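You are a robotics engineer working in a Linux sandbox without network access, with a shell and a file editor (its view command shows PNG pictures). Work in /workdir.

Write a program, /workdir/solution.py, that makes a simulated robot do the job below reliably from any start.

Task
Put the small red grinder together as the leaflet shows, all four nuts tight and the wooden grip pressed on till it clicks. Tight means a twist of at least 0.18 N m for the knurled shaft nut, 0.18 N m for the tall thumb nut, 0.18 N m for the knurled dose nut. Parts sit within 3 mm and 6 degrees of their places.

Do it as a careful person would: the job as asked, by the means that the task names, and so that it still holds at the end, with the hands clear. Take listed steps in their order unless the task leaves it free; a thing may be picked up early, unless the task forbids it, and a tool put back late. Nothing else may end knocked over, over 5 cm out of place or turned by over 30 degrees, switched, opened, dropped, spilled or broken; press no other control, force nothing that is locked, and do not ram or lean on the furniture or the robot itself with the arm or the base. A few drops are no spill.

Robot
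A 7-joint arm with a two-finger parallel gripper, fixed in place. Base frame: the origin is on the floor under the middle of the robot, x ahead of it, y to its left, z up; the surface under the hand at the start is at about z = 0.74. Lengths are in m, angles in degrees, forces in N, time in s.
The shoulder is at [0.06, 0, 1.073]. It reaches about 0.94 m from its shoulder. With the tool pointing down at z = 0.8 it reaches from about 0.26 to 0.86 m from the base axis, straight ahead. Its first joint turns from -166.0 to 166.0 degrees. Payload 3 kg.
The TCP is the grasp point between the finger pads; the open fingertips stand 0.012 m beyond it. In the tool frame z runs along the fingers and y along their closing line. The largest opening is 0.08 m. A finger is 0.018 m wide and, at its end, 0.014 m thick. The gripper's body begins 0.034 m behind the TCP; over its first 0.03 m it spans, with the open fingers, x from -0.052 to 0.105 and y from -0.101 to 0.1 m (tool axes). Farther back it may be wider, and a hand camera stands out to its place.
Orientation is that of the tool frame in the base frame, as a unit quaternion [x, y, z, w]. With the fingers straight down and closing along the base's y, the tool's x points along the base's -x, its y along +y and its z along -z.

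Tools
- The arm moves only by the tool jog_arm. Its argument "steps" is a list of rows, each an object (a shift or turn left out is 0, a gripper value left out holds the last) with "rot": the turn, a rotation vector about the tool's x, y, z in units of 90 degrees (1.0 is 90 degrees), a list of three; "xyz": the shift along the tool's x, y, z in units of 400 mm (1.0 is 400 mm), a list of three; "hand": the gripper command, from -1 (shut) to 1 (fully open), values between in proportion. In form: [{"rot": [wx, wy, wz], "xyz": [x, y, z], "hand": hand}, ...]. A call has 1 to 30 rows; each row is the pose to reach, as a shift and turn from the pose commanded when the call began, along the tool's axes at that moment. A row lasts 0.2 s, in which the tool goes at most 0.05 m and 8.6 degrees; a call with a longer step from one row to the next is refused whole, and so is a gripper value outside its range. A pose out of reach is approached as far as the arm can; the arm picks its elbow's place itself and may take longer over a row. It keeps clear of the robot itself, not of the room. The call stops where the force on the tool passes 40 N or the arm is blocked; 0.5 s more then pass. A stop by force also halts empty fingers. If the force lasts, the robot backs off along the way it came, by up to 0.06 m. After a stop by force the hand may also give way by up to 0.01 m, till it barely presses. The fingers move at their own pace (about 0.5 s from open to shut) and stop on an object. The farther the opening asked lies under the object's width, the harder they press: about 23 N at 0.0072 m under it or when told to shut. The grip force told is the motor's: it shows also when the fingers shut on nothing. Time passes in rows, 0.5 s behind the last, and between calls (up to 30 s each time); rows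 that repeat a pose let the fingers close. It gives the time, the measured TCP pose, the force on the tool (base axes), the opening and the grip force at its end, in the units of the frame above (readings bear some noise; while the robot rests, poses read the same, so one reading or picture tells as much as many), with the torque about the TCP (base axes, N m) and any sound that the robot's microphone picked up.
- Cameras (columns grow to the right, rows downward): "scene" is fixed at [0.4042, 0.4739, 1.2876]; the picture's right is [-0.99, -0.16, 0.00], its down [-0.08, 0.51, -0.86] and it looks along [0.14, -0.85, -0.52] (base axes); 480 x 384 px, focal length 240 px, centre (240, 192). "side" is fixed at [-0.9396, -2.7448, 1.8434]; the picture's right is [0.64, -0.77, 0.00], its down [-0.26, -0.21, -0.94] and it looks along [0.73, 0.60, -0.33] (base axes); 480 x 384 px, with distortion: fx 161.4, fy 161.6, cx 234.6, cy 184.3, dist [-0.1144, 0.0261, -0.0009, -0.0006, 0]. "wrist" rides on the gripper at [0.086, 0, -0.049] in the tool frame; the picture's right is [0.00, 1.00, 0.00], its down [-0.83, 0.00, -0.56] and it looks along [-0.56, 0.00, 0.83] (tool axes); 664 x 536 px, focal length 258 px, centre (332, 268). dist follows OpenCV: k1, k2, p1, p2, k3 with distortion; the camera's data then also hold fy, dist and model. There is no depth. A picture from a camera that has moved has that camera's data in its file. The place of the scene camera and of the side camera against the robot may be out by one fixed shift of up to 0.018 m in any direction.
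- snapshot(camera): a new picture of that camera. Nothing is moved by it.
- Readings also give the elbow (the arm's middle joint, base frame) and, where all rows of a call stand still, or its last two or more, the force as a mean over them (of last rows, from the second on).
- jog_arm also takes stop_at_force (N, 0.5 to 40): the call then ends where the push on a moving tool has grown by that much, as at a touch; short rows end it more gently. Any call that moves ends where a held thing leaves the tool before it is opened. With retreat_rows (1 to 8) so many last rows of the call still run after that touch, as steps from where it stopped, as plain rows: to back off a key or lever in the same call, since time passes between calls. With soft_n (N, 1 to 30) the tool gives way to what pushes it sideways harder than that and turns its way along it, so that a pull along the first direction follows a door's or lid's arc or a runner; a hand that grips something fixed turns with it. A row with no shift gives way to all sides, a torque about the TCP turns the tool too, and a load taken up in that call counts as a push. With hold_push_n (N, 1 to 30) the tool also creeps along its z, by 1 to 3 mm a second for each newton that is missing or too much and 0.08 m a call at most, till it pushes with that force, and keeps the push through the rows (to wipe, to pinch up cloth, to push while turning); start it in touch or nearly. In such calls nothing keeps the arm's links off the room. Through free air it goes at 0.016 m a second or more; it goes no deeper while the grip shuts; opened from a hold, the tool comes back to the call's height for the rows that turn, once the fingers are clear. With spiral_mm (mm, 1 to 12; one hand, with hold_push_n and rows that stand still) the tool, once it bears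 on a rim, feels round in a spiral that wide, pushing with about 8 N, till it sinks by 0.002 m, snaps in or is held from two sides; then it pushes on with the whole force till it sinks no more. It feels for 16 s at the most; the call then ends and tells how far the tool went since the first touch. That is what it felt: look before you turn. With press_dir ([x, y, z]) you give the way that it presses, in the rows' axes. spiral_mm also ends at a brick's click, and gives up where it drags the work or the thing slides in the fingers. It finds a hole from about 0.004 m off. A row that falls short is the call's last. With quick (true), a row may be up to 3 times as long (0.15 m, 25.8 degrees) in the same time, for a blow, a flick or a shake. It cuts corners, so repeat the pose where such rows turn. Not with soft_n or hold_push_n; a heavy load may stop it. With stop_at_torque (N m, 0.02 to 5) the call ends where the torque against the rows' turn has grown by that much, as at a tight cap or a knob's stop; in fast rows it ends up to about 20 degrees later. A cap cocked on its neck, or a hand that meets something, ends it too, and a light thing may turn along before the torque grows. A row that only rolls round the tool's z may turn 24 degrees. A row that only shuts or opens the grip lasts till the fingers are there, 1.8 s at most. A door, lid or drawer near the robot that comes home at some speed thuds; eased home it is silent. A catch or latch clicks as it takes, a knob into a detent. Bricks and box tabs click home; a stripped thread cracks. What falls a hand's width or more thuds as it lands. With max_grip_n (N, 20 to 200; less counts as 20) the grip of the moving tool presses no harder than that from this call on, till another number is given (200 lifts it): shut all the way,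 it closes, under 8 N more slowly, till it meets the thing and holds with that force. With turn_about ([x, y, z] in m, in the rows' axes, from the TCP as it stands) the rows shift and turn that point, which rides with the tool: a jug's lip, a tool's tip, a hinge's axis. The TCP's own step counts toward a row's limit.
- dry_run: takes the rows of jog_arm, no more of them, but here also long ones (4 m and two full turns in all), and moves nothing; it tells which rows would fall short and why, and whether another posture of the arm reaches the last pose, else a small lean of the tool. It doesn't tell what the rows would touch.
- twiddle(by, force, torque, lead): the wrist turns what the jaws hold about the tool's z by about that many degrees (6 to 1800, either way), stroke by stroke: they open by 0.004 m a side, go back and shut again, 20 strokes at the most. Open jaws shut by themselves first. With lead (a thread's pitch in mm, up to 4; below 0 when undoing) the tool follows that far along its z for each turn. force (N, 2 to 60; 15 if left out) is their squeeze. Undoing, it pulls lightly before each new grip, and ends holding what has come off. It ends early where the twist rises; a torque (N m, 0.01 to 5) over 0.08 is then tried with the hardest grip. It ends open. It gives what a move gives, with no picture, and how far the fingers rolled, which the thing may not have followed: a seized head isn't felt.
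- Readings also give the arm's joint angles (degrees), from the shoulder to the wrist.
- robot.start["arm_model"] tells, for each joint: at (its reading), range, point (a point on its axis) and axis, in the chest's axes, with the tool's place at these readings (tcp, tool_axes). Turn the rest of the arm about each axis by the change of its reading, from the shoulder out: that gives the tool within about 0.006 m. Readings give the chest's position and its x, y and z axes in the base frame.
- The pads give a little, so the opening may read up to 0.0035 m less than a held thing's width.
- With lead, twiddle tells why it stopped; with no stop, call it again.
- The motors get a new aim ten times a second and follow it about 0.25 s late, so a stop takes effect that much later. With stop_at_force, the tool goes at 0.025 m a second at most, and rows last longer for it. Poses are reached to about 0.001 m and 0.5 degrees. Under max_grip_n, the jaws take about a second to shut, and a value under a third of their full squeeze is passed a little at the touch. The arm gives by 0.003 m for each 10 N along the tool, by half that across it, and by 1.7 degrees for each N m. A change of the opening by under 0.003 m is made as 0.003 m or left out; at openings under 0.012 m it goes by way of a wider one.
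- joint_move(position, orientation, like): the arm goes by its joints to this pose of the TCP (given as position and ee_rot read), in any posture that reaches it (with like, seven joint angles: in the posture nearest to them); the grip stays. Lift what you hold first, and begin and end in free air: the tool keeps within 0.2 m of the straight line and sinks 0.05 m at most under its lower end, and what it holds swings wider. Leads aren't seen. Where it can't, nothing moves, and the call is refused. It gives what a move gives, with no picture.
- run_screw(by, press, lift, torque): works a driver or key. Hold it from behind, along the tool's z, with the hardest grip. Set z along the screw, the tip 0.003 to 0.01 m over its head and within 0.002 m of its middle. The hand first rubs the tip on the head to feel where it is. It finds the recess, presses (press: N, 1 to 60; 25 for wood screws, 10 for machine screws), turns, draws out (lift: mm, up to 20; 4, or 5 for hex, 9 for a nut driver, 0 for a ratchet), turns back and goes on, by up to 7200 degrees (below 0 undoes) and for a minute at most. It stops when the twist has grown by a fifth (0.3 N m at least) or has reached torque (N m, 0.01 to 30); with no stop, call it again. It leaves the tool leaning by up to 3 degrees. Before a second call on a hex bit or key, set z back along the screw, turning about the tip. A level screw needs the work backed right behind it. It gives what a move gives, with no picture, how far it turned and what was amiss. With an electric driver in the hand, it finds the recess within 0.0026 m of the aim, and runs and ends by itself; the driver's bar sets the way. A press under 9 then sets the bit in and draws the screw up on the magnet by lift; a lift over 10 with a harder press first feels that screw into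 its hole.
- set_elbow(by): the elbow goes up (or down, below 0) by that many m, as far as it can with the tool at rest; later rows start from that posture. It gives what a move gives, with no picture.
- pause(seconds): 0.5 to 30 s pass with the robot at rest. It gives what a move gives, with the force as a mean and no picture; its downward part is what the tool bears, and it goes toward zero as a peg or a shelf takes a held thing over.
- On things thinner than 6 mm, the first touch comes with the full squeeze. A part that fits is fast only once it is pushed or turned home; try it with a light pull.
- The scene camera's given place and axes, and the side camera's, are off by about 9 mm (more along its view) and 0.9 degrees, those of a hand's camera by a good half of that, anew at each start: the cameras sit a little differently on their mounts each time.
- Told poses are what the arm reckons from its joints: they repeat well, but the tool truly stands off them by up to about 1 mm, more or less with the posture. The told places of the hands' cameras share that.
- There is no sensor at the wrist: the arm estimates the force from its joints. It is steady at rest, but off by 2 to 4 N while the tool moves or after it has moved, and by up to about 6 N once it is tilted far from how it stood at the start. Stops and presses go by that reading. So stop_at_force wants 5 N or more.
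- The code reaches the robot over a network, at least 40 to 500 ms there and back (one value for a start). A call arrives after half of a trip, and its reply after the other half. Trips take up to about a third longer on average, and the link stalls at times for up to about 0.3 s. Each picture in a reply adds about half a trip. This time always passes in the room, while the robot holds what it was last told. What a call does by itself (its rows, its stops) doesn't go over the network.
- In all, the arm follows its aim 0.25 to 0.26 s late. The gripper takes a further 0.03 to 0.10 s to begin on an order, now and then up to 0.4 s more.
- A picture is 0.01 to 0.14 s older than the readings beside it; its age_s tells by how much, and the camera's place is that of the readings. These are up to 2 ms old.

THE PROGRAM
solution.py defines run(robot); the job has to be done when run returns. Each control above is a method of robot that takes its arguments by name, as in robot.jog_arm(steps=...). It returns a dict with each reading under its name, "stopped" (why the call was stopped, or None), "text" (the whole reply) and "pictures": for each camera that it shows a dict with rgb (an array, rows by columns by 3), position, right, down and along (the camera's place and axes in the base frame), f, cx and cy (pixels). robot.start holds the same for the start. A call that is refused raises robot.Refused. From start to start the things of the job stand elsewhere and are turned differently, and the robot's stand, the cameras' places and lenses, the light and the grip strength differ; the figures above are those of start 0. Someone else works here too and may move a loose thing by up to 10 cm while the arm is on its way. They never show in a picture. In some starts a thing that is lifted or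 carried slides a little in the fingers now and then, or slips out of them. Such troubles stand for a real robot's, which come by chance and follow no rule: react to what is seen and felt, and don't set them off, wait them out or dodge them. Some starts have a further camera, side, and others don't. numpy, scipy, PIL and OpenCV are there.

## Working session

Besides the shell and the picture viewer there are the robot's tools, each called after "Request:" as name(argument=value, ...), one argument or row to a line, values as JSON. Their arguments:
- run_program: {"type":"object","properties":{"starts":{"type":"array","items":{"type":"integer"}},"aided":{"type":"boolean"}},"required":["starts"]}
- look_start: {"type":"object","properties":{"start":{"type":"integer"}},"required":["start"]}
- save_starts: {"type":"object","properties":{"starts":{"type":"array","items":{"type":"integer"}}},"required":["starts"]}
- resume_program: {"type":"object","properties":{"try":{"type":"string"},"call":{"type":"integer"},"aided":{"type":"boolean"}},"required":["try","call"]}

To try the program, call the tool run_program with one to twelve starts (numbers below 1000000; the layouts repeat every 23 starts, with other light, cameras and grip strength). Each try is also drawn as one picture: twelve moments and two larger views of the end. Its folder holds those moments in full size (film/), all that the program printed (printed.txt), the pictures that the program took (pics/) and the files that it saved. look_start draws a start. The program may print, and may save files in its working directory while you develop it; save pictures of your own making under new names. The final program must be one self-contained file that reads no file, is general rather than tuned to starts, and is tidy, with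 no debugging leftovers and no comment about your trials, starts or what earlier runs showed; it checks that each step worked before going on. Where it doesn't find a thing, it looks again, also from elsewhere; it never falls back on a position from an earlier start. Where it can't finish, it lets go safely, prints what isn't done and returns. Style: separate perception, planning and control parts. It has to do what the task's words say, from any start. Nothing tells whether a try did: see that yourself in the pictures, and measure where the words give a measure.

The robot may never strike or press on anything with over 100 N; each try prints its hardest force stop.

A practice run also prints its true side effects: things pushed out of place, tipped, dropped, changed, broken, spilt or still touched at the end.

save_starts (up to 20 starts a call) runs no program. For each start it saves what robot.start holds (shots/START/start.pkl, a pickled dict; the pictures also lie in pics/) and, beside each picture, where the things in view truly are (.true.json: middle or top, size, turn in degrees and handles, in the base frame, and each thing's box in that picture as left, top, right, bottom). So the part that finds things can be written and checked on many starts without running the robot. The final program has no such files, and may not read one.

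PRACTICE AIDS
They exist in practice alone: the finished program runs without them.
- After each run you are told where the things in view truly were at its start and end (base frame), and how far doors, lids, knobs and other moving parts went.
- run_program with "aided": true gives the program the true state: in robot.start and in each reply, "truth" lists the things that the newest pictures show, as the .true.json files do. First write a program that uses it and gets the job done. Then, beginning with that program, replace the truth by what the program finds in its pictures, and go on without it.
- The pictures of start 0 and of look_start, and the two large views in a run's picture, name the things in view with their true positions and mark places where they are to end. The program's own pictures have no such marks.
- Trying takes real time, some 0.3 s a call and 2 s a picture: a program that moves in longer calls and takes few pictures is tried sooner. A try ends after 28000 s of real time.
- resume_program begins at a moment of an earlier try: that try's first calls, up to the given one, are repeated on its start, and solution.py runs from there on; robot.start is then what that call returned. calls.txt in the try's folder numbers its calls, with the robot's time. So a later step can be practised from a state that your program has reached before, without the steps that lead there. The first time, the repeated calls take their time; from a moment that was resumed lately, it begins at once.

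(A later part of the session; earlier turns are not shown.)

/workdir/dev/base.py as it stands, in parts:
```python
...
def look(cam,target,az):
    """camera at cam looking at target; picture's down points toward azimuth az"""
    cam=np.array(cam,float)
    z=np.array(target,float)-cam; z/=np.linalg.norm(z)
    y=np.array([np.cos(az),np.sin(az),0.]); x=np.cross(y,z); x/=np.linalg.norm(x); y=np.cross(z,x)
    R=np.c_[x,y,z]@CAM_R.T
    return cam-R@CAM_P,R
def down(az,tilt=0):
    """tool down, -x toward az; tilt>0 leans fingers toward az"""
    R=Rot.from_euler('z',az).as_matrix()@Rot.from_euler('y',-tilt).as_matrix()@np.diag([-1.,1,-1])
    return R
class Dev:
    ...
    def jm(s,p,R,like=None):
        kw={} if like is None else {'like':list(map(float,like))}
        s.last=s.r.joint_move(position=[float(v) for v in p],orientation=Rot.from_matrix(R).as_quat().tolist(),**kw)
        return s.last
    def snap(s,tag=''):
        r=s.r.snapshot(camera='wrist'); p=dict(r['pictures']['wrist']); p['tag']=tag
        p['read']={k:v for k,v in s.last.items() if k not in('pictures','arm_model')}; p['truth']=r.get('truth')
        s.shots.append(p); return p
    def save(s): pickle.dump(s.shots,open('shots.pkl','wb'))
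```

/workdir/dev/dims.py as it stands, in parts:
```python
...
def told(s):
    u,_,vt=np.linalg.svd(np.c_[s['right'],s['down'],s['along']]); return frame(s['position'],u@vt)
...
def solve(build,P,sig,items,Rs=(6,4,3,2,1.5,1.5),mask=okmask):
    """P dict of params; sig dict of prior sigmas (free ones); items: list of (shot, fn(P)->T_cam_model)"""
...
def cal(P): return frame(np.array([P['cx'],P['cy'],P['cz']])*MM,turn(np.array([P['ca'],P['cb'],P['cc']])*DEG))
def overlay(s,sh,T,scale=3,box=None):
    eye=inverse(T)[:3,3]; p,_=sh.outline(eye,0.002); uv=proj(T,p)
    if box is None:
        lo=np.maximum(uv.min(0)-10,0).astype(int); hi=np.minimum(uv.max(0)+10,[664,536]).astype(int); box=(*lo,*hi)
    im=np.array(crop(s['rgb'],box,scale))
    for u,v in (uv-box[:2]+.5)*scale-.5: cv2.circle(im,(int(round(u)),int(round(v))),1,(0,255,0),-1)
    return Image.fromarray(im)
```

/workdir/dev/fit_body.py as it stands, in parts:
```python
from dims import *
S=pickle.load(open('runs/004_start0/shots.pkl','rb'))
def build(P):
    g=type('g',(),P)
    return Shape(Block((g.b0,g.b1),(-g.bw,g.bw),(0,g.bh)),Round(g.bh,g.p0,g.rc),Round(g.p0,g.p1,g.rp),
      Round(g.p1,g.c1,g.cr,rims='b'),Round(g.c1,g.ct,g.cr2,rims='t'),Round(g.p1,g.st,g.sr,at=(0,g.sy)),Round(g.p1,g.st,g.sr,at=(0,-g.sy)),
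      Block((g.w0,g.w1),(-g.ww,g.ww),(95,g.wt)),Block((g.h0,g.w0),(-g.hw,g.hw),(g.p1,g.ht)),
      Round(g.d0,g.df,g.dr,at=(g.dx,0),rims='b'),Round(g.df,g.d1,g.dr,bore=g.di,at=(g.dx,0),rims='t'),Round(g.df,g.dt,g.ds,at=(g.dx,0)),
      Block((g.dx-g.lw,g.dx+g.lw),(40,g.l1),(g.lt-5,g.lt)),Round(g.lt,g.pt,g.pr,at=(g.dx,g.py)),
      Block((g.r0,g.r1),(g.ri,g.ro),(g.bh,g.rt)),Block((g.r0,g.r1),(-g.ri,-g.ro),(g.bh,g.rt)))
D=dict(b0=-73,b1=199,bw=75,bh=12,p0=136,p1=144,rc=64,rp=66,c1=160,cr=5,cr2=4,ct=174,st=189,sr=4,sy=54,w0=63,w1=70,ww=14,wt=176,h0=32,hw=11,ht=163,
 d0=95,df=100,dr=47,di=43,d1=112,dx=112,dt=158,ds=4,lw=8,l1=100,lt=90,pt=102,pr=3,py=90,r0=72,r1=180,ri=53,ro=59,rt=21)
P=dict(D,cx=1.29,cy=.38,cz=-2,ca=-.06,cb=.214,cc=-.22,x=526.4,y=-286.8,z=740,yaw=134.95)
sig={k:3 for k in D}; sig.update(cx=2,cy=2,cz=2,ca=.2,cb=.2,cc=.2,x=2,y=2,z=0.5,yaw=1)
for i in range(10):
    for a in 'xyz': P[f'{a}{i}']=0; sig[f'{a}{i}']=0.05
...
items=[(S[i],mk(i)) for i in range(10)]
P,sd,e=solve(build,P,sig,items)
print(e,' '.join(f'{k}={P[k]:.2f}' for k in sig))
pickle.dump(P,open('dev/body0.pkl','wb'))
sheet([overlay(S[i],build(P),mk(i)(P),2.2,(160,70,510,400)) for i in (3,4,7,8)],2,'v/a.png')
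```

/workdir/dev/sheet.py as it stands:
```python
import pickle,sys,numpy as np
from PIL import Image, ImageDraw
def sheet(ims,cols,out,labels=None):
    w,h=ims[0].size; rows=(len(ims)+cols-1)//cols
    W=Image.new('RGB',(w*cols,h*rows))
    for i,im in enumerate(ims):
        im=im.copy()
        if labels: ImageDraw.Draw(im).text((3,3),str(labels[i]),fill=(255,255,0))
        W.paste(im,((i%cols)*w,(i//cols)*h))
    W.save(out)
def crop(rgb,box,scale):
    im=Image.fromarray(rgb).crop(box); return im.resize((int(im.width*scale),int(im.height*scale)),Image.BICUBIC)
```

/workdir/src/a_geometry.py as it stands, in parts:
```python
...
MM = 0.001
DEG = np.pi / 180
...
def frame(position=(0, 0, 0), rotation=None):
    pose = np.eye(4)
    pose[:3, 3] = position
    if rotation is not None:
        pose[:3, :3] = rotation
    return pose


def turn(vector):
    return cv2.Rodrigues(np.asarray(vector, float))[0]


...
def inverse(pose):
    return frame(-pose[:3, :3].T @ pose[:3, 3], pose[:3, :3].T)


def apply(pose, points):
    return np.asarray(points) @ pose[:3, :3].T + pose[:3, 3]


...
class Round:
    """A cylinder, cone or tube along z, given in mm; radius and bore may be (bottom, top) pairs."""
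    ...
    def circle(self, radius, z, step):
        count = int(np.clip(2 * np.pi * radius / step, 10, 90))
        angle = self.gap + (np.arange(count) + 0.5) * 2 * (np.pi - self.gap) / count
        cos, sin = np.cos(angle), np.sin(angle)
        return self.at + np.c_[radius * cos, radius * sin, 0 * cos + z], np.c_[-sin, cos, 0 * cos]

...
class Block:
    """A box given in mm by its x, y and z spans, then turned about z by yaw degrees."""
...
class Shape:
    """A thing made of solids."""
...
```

View /workdir/v/a.png

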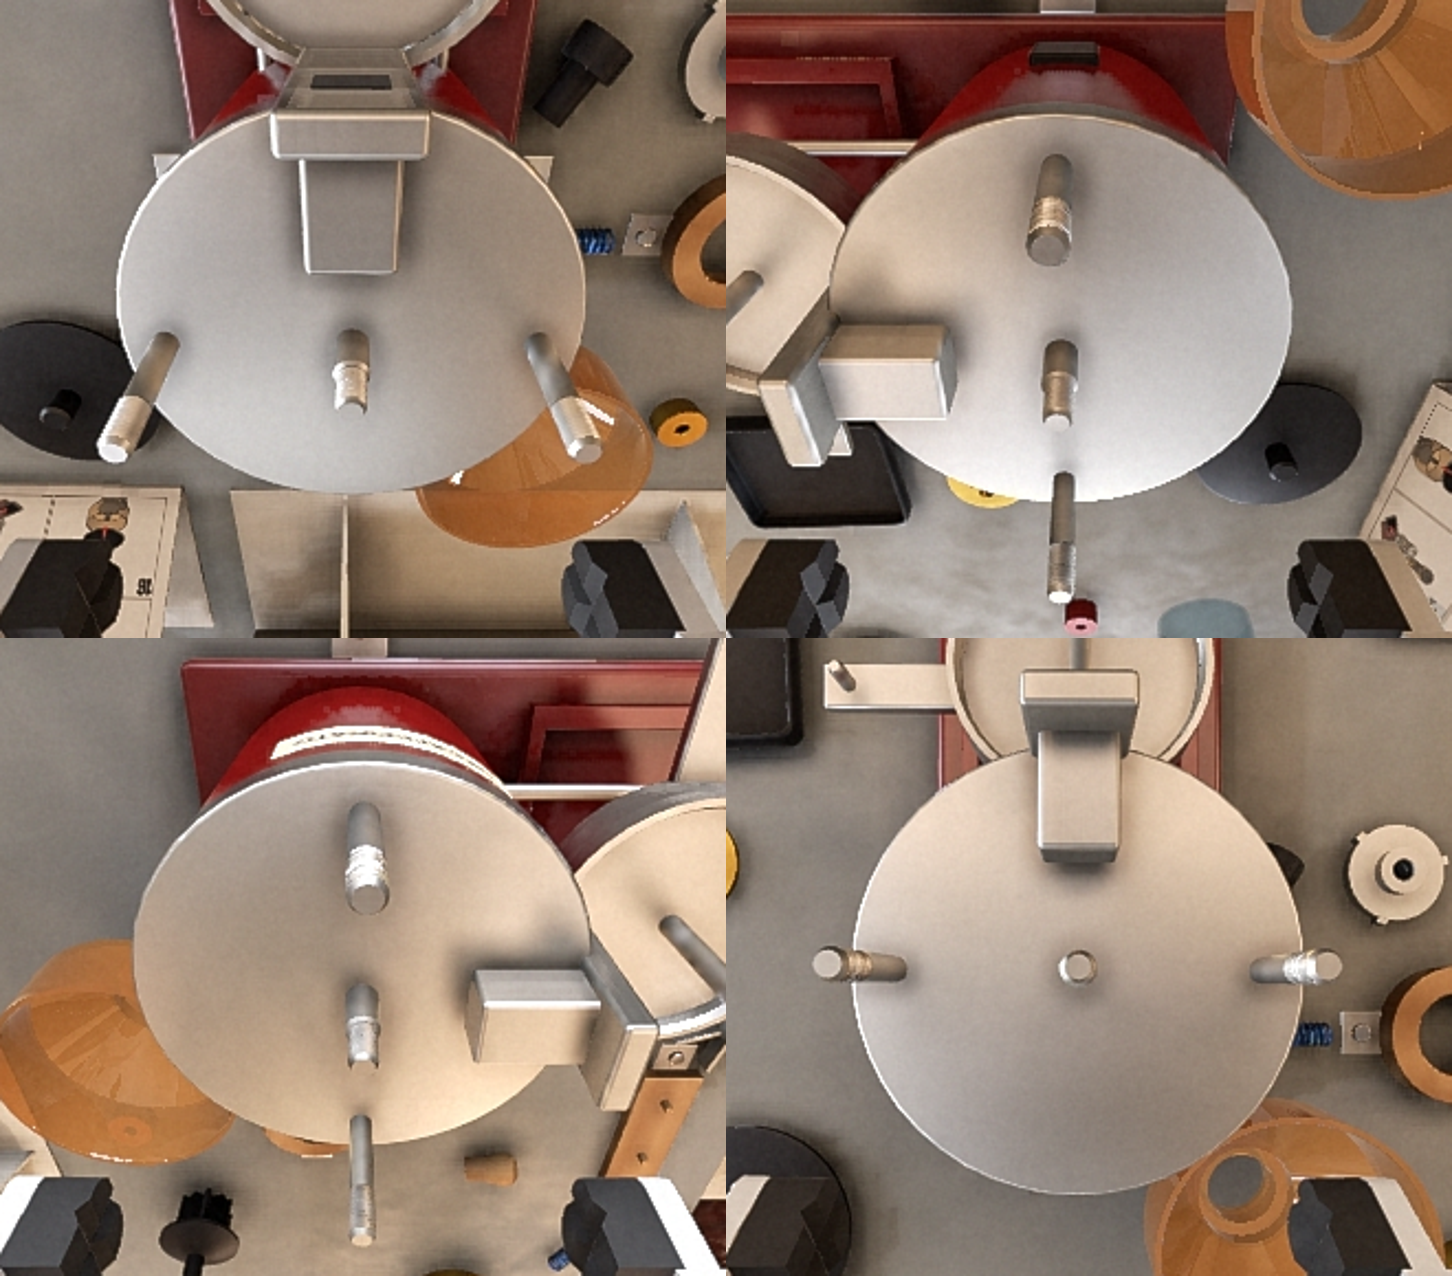

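```bash
cd /workdir; time python3 dev/fit_body.py
```

```text
0.25882085938645877 b0=-73.37 b1=198.42 bw=73.62 bh=15.17 p0=143.49 p1=143.88 rc=66.04 rp=66.87 c1=160.00 cr=4.68 cr2=2.99 ct=174.66 st=188.72 sr=3.08 sy=53.99 w0=62.52 w1=70.32 ww=14.35 wt=175.61 h0=31.69 hw=10.76 ht=161.64 d0=107.50 df=99.81 dr=48.12 di=45.40 d1=107.53 dx=112.11 dt=156.33 ds=3.99 lw=8.52 l1=100.09 lt=88.90 pt=103.55 pr=2.65 py=90.31 r0=72.18 r1=178.73 ri=51.32 ro=60.18 rt=23.32 cx=1.49 cy=0.04 cz=-1.95 ca=-0.10 cb=0.24 cc=-0.18 x=526.55 y=-286.53 z=740.64 yaw=134.93 x0=0.02 y0=0.01 z0=-0.00 x1=0.04 y1=-0.03 z1=-0.01 x2=0.04 y2=-0.01 z2=0.01 x3=0.05 y3=0.00 z3=0.01 x4=0.02 y4=0.05 z4=-0.04 x5=-0.05 y5=0.02 z5=0.02 x6=-0.04 y6=-0.07 z6=-0.00 x7=-0.04 y7=-0.02 z7=0.01 x8=-0.02 y8=0.05 z8=-0.01 x9=-0.03 y9=-0.00 z9=0.01
real	0m15.165s
user	0m15.559s
sys	0m0.255s
```

```bash
cd /workdir; cat > dev/e2.py <<'EOF'
def run(robot):
    d=Dev(robot)
    sc=robot.start['pictures']['scene']; o=sc['position']; al=sc['along']; ri=sc['right']; dn=sc['down']
    d.jm([0.42,0.1,1.12],down(0))
    out=[]
    for nm,R,off in [('xz',np.c_[ri,np.cross(dn,ri),dn],0.09),('yz',np.c_[np.cross(ri,dn),ri,dn],0.09),('xz2',np.c_[-ri,np.cross(dn,-ri),dn],0.09)]:
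        try:
            d.jm(o+al*0.33+dn*off,R); robot.pause(seconds=0.5)
            p=dict(robot.snapshot(camera='scene')['pictures']['scene']); p['read']={k:v for k,v in d.last.items() if k!='pictures'}; out.append(p); print(d.last['joint angles'])
        except robot.Refused as e: print(nm,e)
    pickle.dump(out,open('scene.pkl','wb'))
    d.jm([0.40,0.0,1.05],down(0))
    for h in (1,0.5,0,-0.25,-0.5,-0.75,-0.9,-1,1):
        d.last=robot.jog_arm(steps=[{'hand':h}]*3); print(h,d.last['opening'],d.last['grasp_force'],d.last['time']); d.snap('hand%g'%h)
    def view(tg,dist,lean,az,tag,roll=None):
        tg=np.array(tg); a=np.radians(az); l=np.radians(lean)
        cam=tg+dist*np.array([-np.cos(a)*np.sin(l),-np.sin(a)*np.sin(l),np.cos(l)])
        p,R=look(cam,tg,a)
        cur=np.array(d.last['position'])
        try:
            Rc=Rot.from_quat(d.last['ee_rot']).as_matrix()
            if cur[2]<0.99: d.jm([cur[0],cur[1],1.02],Rc)
            if p[2]<0.99: d.jm([p[0],p[1],1.02],R)
            d.jm(p,R); robot.pause(seconds=0.5); d.snap(tag)
        except robot.Refused as e: print(tag,'refused',e)
    B=[0.529,-0.29,0.89]; D=[0.447,-0.207,0.83]
    view(D,0.19,78,45,'dside'); view(B,0.19,80,45,'bside'); view(D,0.2,75,-45,'dfront'); view(D,0.19,70,-100,'dside2')
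    for n,tg,az,ds in [('carrier',[.608,-.125,.747],-30,.17),('ring',[.589,.141,.744],45,.15),('housing',[.786,.099,.765],20,.17),('housing2',[.786,.099,.765],-50,.17),
        ('hopper',[.663,-.304,.79],-70,.22),('guard',[.83,-.152,.78],-10,.17),('llid',[.498,-.509,.755],-20,.2),('star',[.447,-.035,.75],30,.16),
        ('plate',[.332,-.395,.747],-20,.15),('sweeper',[.143,-.379,.746],-70,.15),('glass',[.322,-.661,.78],-60,.2),('slid',[.058,-.482,.755],-110,.17),('tray',[.258,-.302,.748],-45,.2),
        ('thumb',[.63,.191,.751],30,.15),('grip',[.638,-.033,.751],50,.15),('snut',[.788,-.249,.747],-25,.15),('dnut',[.26,-.562,.749],-65,.15)]:
        view(tg,ds,62,az,n)
    for n,tg,az,ds,ln in [('snut',[.788,-.249,.747],-20,.16,35),('dnut',[.26,-.562,.749],-65,.15,20),('guard',[.83,-.152,.79],-10,.17,42),('tray',[.258,-.302,.748],-45,.2,5),('grip',[.638,-.033,.751],50,.15,10)]:
        view(tg,ds,ln,az,n)
    d.save()
EOF
cat dev/base.py dev/e2.py > solution.py
```

```text
(no output)
```

Request:
run_program(
  starts=[0],
  aided=true,
)

```text
start 0: the program ran to its end; ended at 223 s after 158 calls; force stops 0; side effects: none; picture: runs/005_start0/film.png
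truly, at the start (base frame, m): burr carrier middle [0.608, -0.125, 0.747], turned 149.0 degrees; burr ring middle [0.589, 0.141, 0.744], turned 45.0 degrees; coil spring middle [0.673, 0.119, 0.747], turned -70.0 degrees; burr housing middle [0.786, 0.099, 0.765], turned -153.0 degrees; amber hopper middle [0.663, -0.304, 0.789], turned -133.0 degrees; finger guard middle [0.83, -0.152, 0.778], turned -142.0 degrees; large hopper lid middle [0.498, -0.509, 0.755], turned 138.0 degrees; doser star middle [0.447, -0.035, 0.75], turned 35.0 degrees; dose plate middle [0.332, -0.395, 0.747], turned -131.0 degrees; doser sweeper middle [0.143, -0.379, 0.746], turned -155.0 degrees; doser glass middle [0.322, -0.661, 0.779], turned 105.0 degrees; small doser lid middle [0.058, -0.482, 0.755], turned -107.0 degrees; grounds tray middle [0.258, -0.302, 0.748], turned -132.0 degrees; knurled shaft nut middle [0.788, -0.249, 0.747], turned 52.0 degrees; tall thumb nut middle [0.562, -0.184, 0.752], turned 13.0 degrees; tall thumb nut middle [0.63, 0.191, 0.751], turned -114.0 degrees
truly, at the end (base frame, m): burr carrier middle [0.608, -0.125, 0.747], turned 149.0 degrees; burr ring middle [0.589, 0.141, 0.744], turned 45.0 degrees; coil spring middle [0.636, -0.221, 0.747], turned 136.0 degrees; coil spring middle [0.673, 0.119, 0.747], turned -70.0 degrees; burr housing middle [0.786, 0.099, 0.765], turned -153.0 degrees; amber hopper middle [0.655, -0.306, 0.789], turned -133.0 degrees; large hopper lid middle [0.498, -0.509, 0.755], turned 138.0 degrees; doser star middle [0.447, -0.035, 0.75], turned 35.0 degrees; dose plate middle [0.332, -0.395, 0.747], turned -131.0 degrees; doser sweeper middle [0.167, -0.435, 0.746], turned -157.0 degrees; doser glass middle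 [0.322, -0.661, 0.779], turned 105.0 degrees; small doser lid middle [0.058, -0.482, 0.755], turned -107.0 degrees; grounds tray middle [0.258, -0.302, 0.748], turned -132.0 degrees; tall thumb nut middle [0.562, -0.184, 0.752], turned 13.0 degrees; tall thumb nut middle [0.63, 0.191, 0.751], turned -114.0 degrees; knurled dose nut middle [0.26, -0.562, 0.749], turned -152.0 degrees
[31.8, -17.0, -7.9, 145.3, 37.3, 49.5, -9.4]
[74.5, -26.7, -49.4, 147.4, 14.2, 41.5, -82.6]
[92.9, -44.3, -68.0, 147.0, -16.6, 42.5, -150.0]
1 0.0799 0.1 18.4
0.5 0.0601 0.0 20.1
0 0.0399 0.1 21.7
-0.25 0.03 0.1 23.3
-0.5 0.0201 0.1 24.9
-0.75 0.0099 0.0 26.4
-0.9 0.004 0.0 27.8
-1 0.0 17.7 29.2
1 0.0799 0.1 31.0
```

```bash
cd /workdir; python3 -c "
import sys; sys.path.insert(0,'dev')
from dims import *
S=pickle.load(open('runs/005_start0/shots.pkl','rb'))
print([(i,s['tag']) for i,s in enumerate(S)])
C=pickle.load(open('runs/005_start0/scene.pkl','rb'))
ims=[]
for k,s in enumerate(C):
    im=np.array(crop(s['rgb'],(120,40,360,300),2.6))
    T=inverse(frame(s['position'],np.c_[s['right'],s['down'],s['along']]))@frame(s['read']['position'],Rotation.from_quat(s['read']['ee_rot']).as_matrix())
    for z in np.arange(-0.3,0.021,0.02):
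        for a in np.arange(-0.14,0.141,0.02):
            q=apply(T,[a,0,z] if k!=1 else [0,a,z]); u,v=(s['f']*q[:2]/q[2]+[s['cx'],s['cy']]-[120,40])*2.6
            cv2.circle(im,(int(u),int(v)),2,(255,0,0) if abs(a)<1e-6 or abs(z)<1e-6 else (0,255,0),-1)
    ims.append(Image.fromarray(im))
sheet(ims,3,'v/a.png')
sheet([crop(s['rgb'],(150,90,520,420),2) for s in S[9:13]],2,'v/b.png')
sheet([crop(s['rgb'],(242,198,422,338),2) for s in S[13:]],5,'v/c.png',[s['tag'] for s in S[13:]])
"
```

```text
[(0, 'hand1'), (1, 'hand0.5'), (2, 'hand0'), (3, 'hand-0.25'), (4, 'hand-0.5'), (5, 'hand-0.75'), (6, 'hand-0.9'), (7, 'hand-1'), (8, 'hand1'), (9, 'dside'), (10, 'bside'), (11, 'dfront'), (12, 'dside2'), (13, 'carrier'), (14, 'ring'), (15, 'housing'), (16, 'housing2'), (17, 'hopper'), (18, 'guard'), (19, 'llid'), (20, 'star'), (21, 'plate'), (22, 'sweeper'), (23, 'glass'), (24, 'slid'), (25, 'tray'), (26, 'thumb'), (27, 'grip'), (28, 'snut'), (29, 'dnut'), (30, 'snut'), (31, 'dnut'), (32, 'guard'), (33, 'tray'), (34, 'grip')]
```

View /workdir/v/a.png

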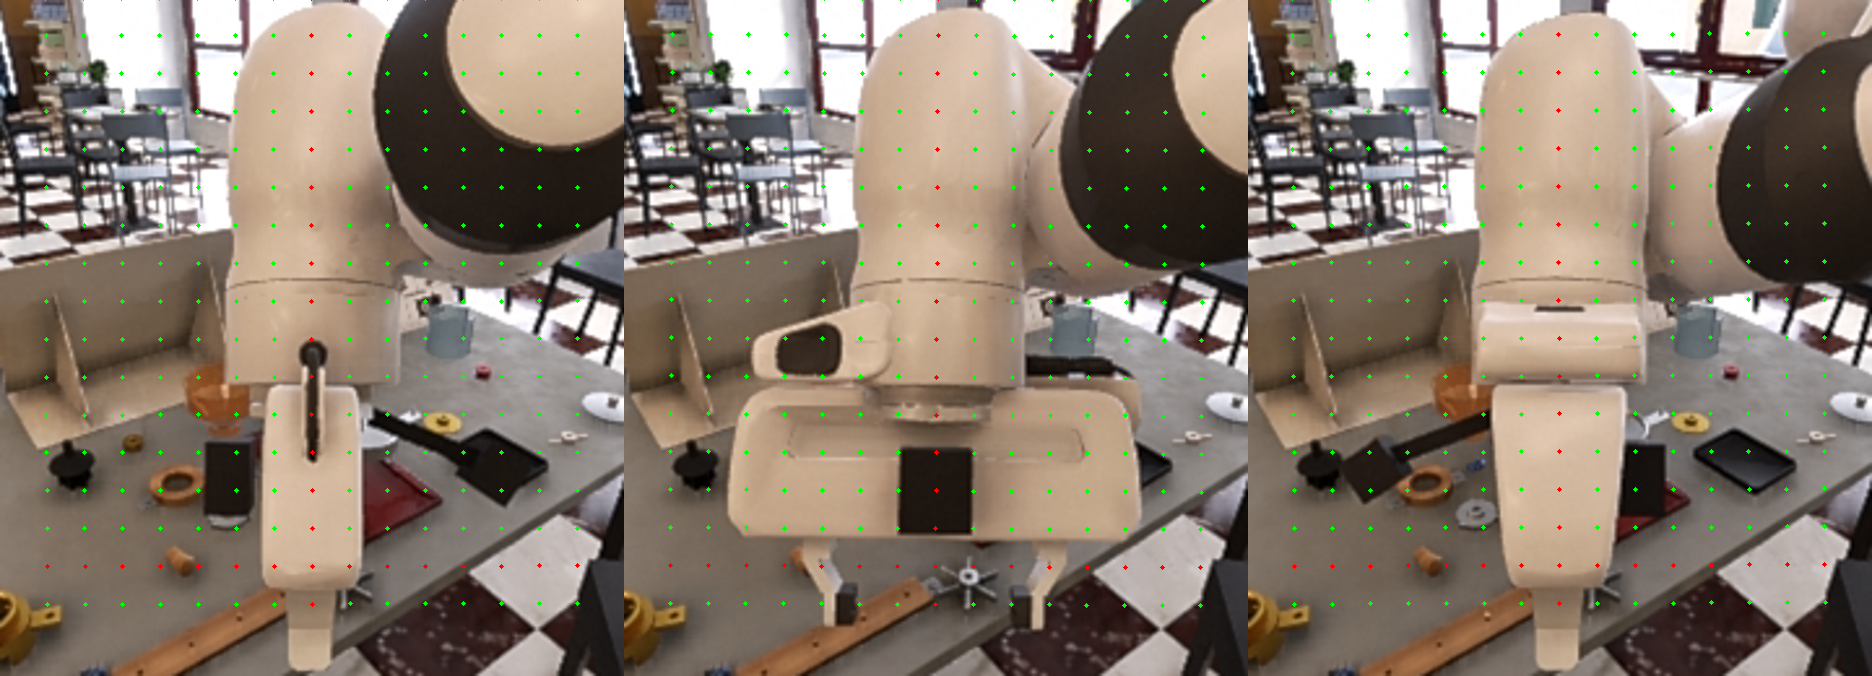

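View /workdir/v/b.png

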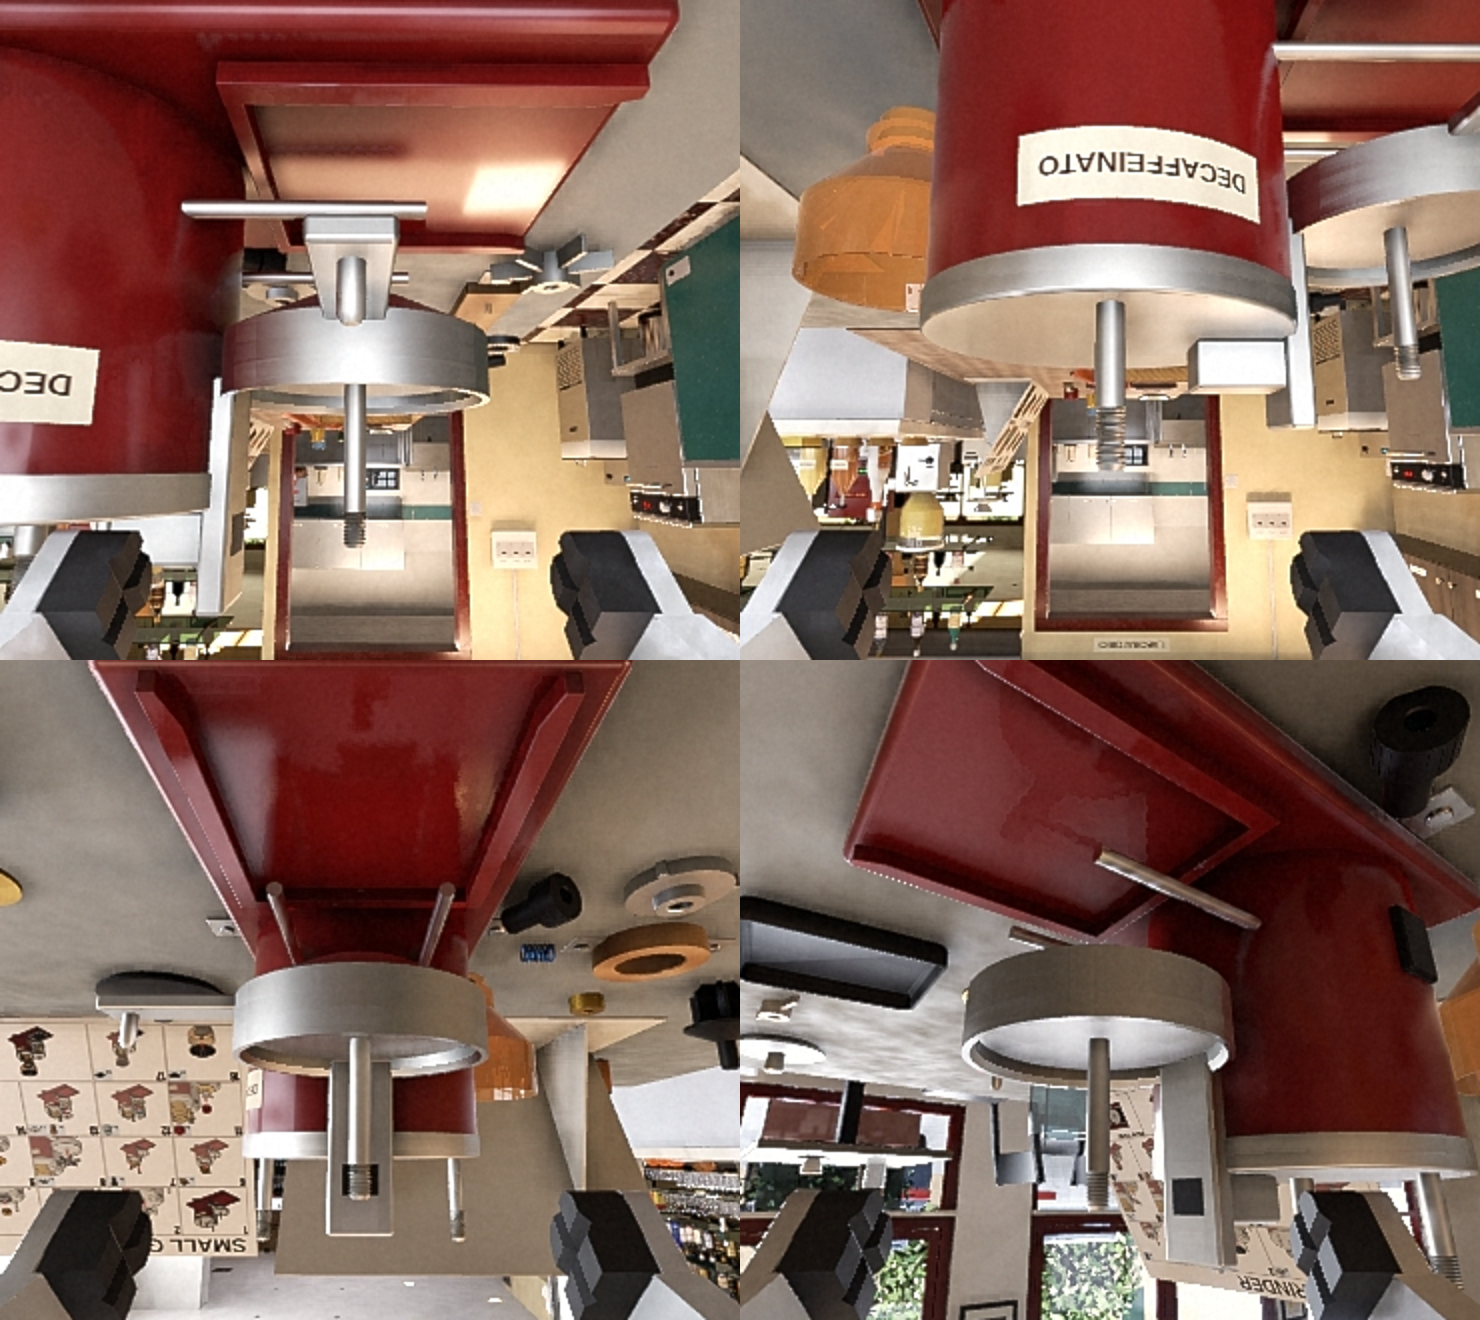

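View /workdir/v/c.png

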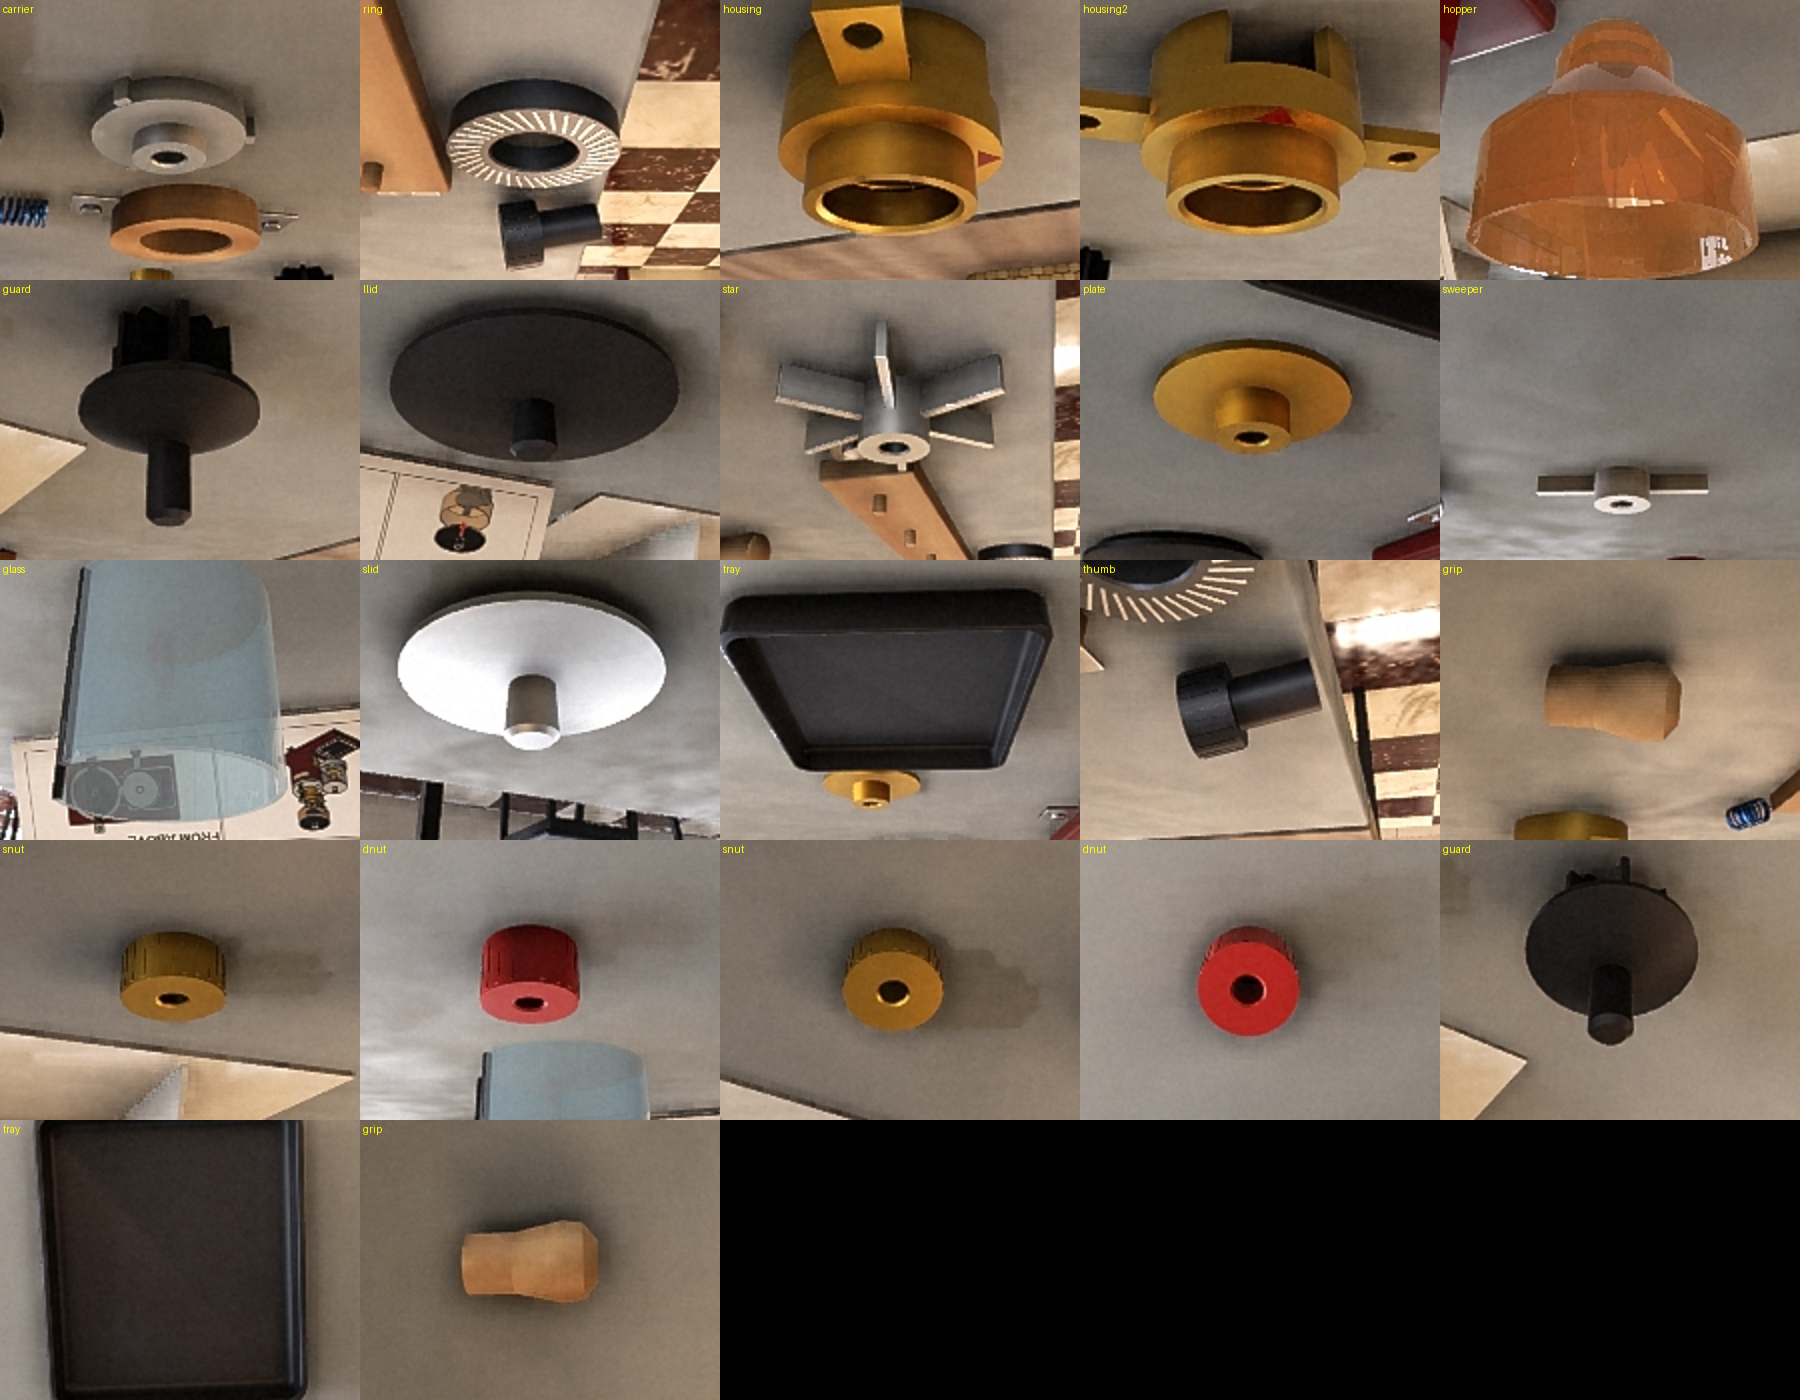

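```bash
cd /workdir
python3 - <<'EOF'
import re
s=open('dev/fit_body.py').read()
s=s.replace("S=pickle.load(open('runs/004_start0/shots.pkl','rb'))","S=pickle.load(open('runs/004_start0/shots.pkl','rb'))[:10]+pickle.load(open('runs/005_start0/shots.pkl','rb'))[9:13]")
s=s.replace('range(10)','range(14)').replace('p0=136,p1=144,rc=64,rp=66','p0=134,p1=144,rc=66,rp=67').replace('d0=95,df=100,dr=47,di=43,d1=112','d0=90,df=100,dr=48,di=45,d1=108').replace('bh=12','bh=14').replace('(3,4,7,8)','(3,10,11,12)').replace('ri=53,ro=59,rt=21','ri=52,ro=60,rt=22').replace('b1=199,bw=75','b1=198,bw=74').replace('dt=158','dt=157').replace('lt=90','lt=89')
s=s.replace('Round(g.p1,g.st,g.sr,at=(0,g.sy)),Round(g.p1,g.st,g.sr,at=(0,-g.sy))',"Round(g.p1,g.st,g.sr,at=(0,g.sy)),Round(g.p1,g.st,g.sr,at=(0,-g.sy))").replace('sr=4,','sr=3.8,')
s=s.replace("P,sd,e=solve(build,P,sig,items)","P.update(cx=1.49,cy=.04,cz=-1.95,ca=-.1,cb=.24,cc=-.18,x=526.5,y=-286.5)\nP,sd,e=solve(build,P,sig,items,Rs=(3,2,1.5,1.5))")
open('dev/fit_body.py','w').write(s)
EOF
python3 dev/fit_body.py | sed 's/ x0=.*//'
cat > dev/fit_parts.py <<'EOF'
from dims import *
A=pickle.load(open('runs/004_start0/shots.pkl','rb'));B=pickle.load(open('runs/005_start0/shots.pkl','rb'))
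C=pickle.load(open('dev/body0.pkl','rb')); K=cal(C)
parts={
'carrier':(lambda g:[Round(0,g.h,g.r),Round(g.h,15,g.hr,bore=g.b)]+[Block((g.r-1,g.l),(-g.w,g.w),(0,g.lh),yaw=120*k) for k in range(3)],dict(h=7,r=25,hr=11,b=4.8,l=28,w=2,lh=7),(608,-125,149),[A[10],B[13],A[9]]),
'ring':(lambda g:[Round(0,g.h,g.r,bore=g.b)],dict(h=9,r=25,b=12),(589,141,0),[A[11],B[14]]),
'snut':(lambda g:[Round(0,g.h,g.r,bore=g.b)],dict(h=14,r=15,b=4.5),(788,-249,0),[B[28],B[30]]),
'dnut':(lambda g:[Round(0,g.h,g.r,bore=g.b)],dict(h=18,r=14,b=4.5),(260,-562,0),[B[29],B[31]]),
'housing':(lambda g:[Round(0,g.h,g.r),Round(g.h,50,g.nr,bore=g.nb),Block((30,64),(-g.w,g.w),(g.e0,g.e1)),Block((-30,-64),(-g.w,g.w),(g.e0,g.e1)),Round(g.e1,g.e1+.05,g.b,at=(54,0),rims='t'),Round(g.e1,g.e1+.05,g.b,at=(-54,0),rims='t')],dict(h=34,r=36,nr=27,nb=23,w=10,e0=16,e1=21,b=5),(786,99,-153),[A[13],A[14],B[15],B[16]]),
'star':(lambda g:[Round(0,20,g.hr,bore=g.b)]+[Block((10,g.l),(-g.w,g.w),(0,g.lh),yaw=60*k) for k in range(6)],dict(hr=11,b=4.8,l=37,w=1.5,lh=14),(447,-35,35),[A[17],B[20],A[9]]),
'plate':(lambda g:[Round(0,g.h,g.r),Round(g.h,14,g.hr,bore=g.b)],dict(h=3,r=29,hr=11,b=4.8),(332,-395,0),[A[18],B[21]]),
'sweeper':(lambda g:[Round(0,12,g.hr,bore=g.b)]+[Block((10,g.l),(-g.w,g.w),(g.l0,g.lh),yaw=180*k) for k in range(2)],dict(hr=11,b=4.8,l=34,w=1.5,lh=9,l0=2),(143,-379,-155),[A[19]]),
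'glass':(lambda g:[Round(0,78,g.r,bore=g.b,gap=g.a)]+[Block((g.b,g.r),(-1,1),(0,78),yaw=k*g.a) for k in(-1,1)],dict(r=43,b=40,a=26),(322,-659,-165),[A[20],B[23]]),
'slid':(lambda g:[Round(g.h0,g.h,g.r),Round(g.h,27,g.k,rims='b'),Round(27,30,(g.k,g.k2),rims='t')],dict(h0=6,h=9,r=44,k=8,k2=6.5),(58,-482,0),[A[21],B[24]]),
'llid':(lambda g:[Round(g.h0,g.h,g.r),Round(g.h,27,g.k,rims='b'),Round(27,30,(g.k,g.k2),rims='t')],dict(h0=6,h=9,r=56,k=8,k2=6.5),(498,-509,0),[A[16],B[19]]),
'guard':(lambda g:[Round(0,g.h0,g.f,rims=''),Round(g.h0,g.h,g.r),Round(g.h,72,g.k,rims='b'),Round(72,75,(g.k,g.k2),rims='t')],dict(h0=34,h=37,r=30,k=6,k2=4.5,f=19),(830,-152,0),[B[18],B[32]]),
'hopper':(lambda g:[Round(0,g.a,g.r0,bore=14),Round(g.a,g.b,g.r1,bore=14),Round(g.b,g.c,(g.r1,g.r),bore=(18,52)),Round(g.c,98,g.r,bore=g.ri)],dict(a=12,b=26,c=60,r0=19,r1=22,r=55,ri=52.5),(663,-304,0),[A[15],A[1],A[0],A[2]]),
'tray':(lambda g:[Block((-g.a,g.a),(-g.b,-g.b+g.t),(0,16)),Block((-g.a,g.a),(g.b,g.b-g.t),(0,16)),Block((-g.a,-g.a+g.t),(-g.b,g.b),(0,16)),Block((g.a,g.a-g.t),(-g.b,g.b),(0,16))],dict(a=50,b=58,t=3),(258,-302,-132),[A[22],B[25],B[33]]),
}
ims=[]
for n in sys.argv[1:] or parts:
    f,D,(x,y,yaw),shots=parts[n]; build=lambda P:Shape(*f(type('g',(),P)))
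    P=dict(D,x=x,y=y,z=740.5,yaw=yaw); sig={k:2 for k in D}; sig.update(x=2,y=2,z=.5,yaw=3)
    mk=lambda s:(lambda P: inverse(told(s)@K)@frame(np.array([P['x'],P['y'],P['z']])*MM,turn(Z*P['yaw']*DEG)))
    P,sd,e=solve(build,P,sig,[(s,mk(s)) for s in shots],Rs=(5,4,3,2,1.5))
    print(n,round(e,2),' '.join(f'{k}={P[k]:.1f}' for k in sig))
    for s in shots[:1]+shots[1:][-1:] if n!='hopper' else shots[:2]:
        im=overlay(s,build(P),mk(s)(P),3); im.thumbnail((300,270)); W=Image.new('RGB',(300,270)); W.paste(im); ims.append(W)
sheet(ims,6,'v/b.png')
EOF
python3 dev/fit_parts.py
```

```text
0.30258134962558464 b0=-73.13 b1=198.11 bw=73.58 bh=16.20 p0=132.92 p1=145.03 rc=65.99 rp=66.71 c1=160.00 cr=4.72 cr2=3.80 ct=174.27 st=189.09 sr=3.49 sy=53.98 w0=62.26 w1=70.17 ww=14.35 wt=176.41 h0=31.52 hw=10.70 ht=162.50 d0=86.06 df=100.42 dr=48.07 di=45.38 d1=108.25 dx=111.87 dt=156.95 ds=3.97 lw=8.61 l1=99.88 lt=89.91 pt=102.08 pr=2.76 py=89.99 r0=71.97 r1=179.96 ri=51.19 ro=60.16 rt=23.73 cx=1.57 cy=0.29 cz=-1.86 ca=-0.07 cb=0.22 cc=-0.14 x=526.50 y=-286.51 z=740.03 yaw=134.88
carrier 0.28 h=8.1 r=25.6 hr=12.0 b=5.2 l=25.5 w=2.0 lh=8.3 x=607.1 y=-126.2 z=740.1 yaw=149.0
ring 0.24 h=8.8 r=24.9 b=12.8 x=588.8 y=140.7 z=740.4 yaw=-0.0
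snut 0.29 h=13.7 r=15.0 b=4.1 x=788.1 y=-249.0 z=740.3 yaw=0.0
dnut 0.18 h=17.6 r=14.0 b=4.1 x=259.2 y=-562.0 z=740.8 yaw=0.0
housing 0.3 h=33.8 r=35.9 nr=27.0 nb=22.9 w=9.2 e0=19.5 e1=21.9 b=4.1 x=786.0 y=98.5 z=740.2 yaw=-153.5
star 0.18 hr=11.1 b=4.4 l=37.1 w=1.5 lh=11.8 x=447.0 y=-34.9 z=740.0 yaw=34.6
plate 0.21 h=3.1 r=29.0 hr=11.0 b=4.2 x=331.9 y=-395.5 z=740.0 yaw=0.0
sweeper 0.15 hr=11.1 b=4.5 l=34.0 w=2.0 lh=7.0 l0=7.0 x=143.2 y=-378.7 z=740.4 yaw=-154.6
glass 0.46 r=41.6 b=41.6 a=28.4 x=319.2 y=-660.0 z=740.4 yaw=-160.1
slid 0.19 h0=5.9 h=9.1 r=44.1 k=7.7 k2=7.0 x=57.3 y=-481.6 z=740.4 yaw=-0.0
llid 0.17 h0=5.8 h=8.8 r=56.0 k=7.6 k2=6.9 x=498.1 y=-508.8 z=740.1 yaw=0.0
guard 0.14 h0=36.9 h=39.8 r=29.8 k=6.9 k2=4.8 f=21.4 x=829.6 y=-152.7 z=740.2 yaw=-0.0
hopper 0.3 a=9.5 b=20.0 c=61.4 r0=19.1 r1=22.0 r=55.0 ri=52.5 x=662.8 y=-304.1 z=740.5 yaw=-0.0
tray 0.34 a=47.4 b=56.1 t=0.0 x=256.8 y=-300.9 z=742.1 yaw=-132.4
```

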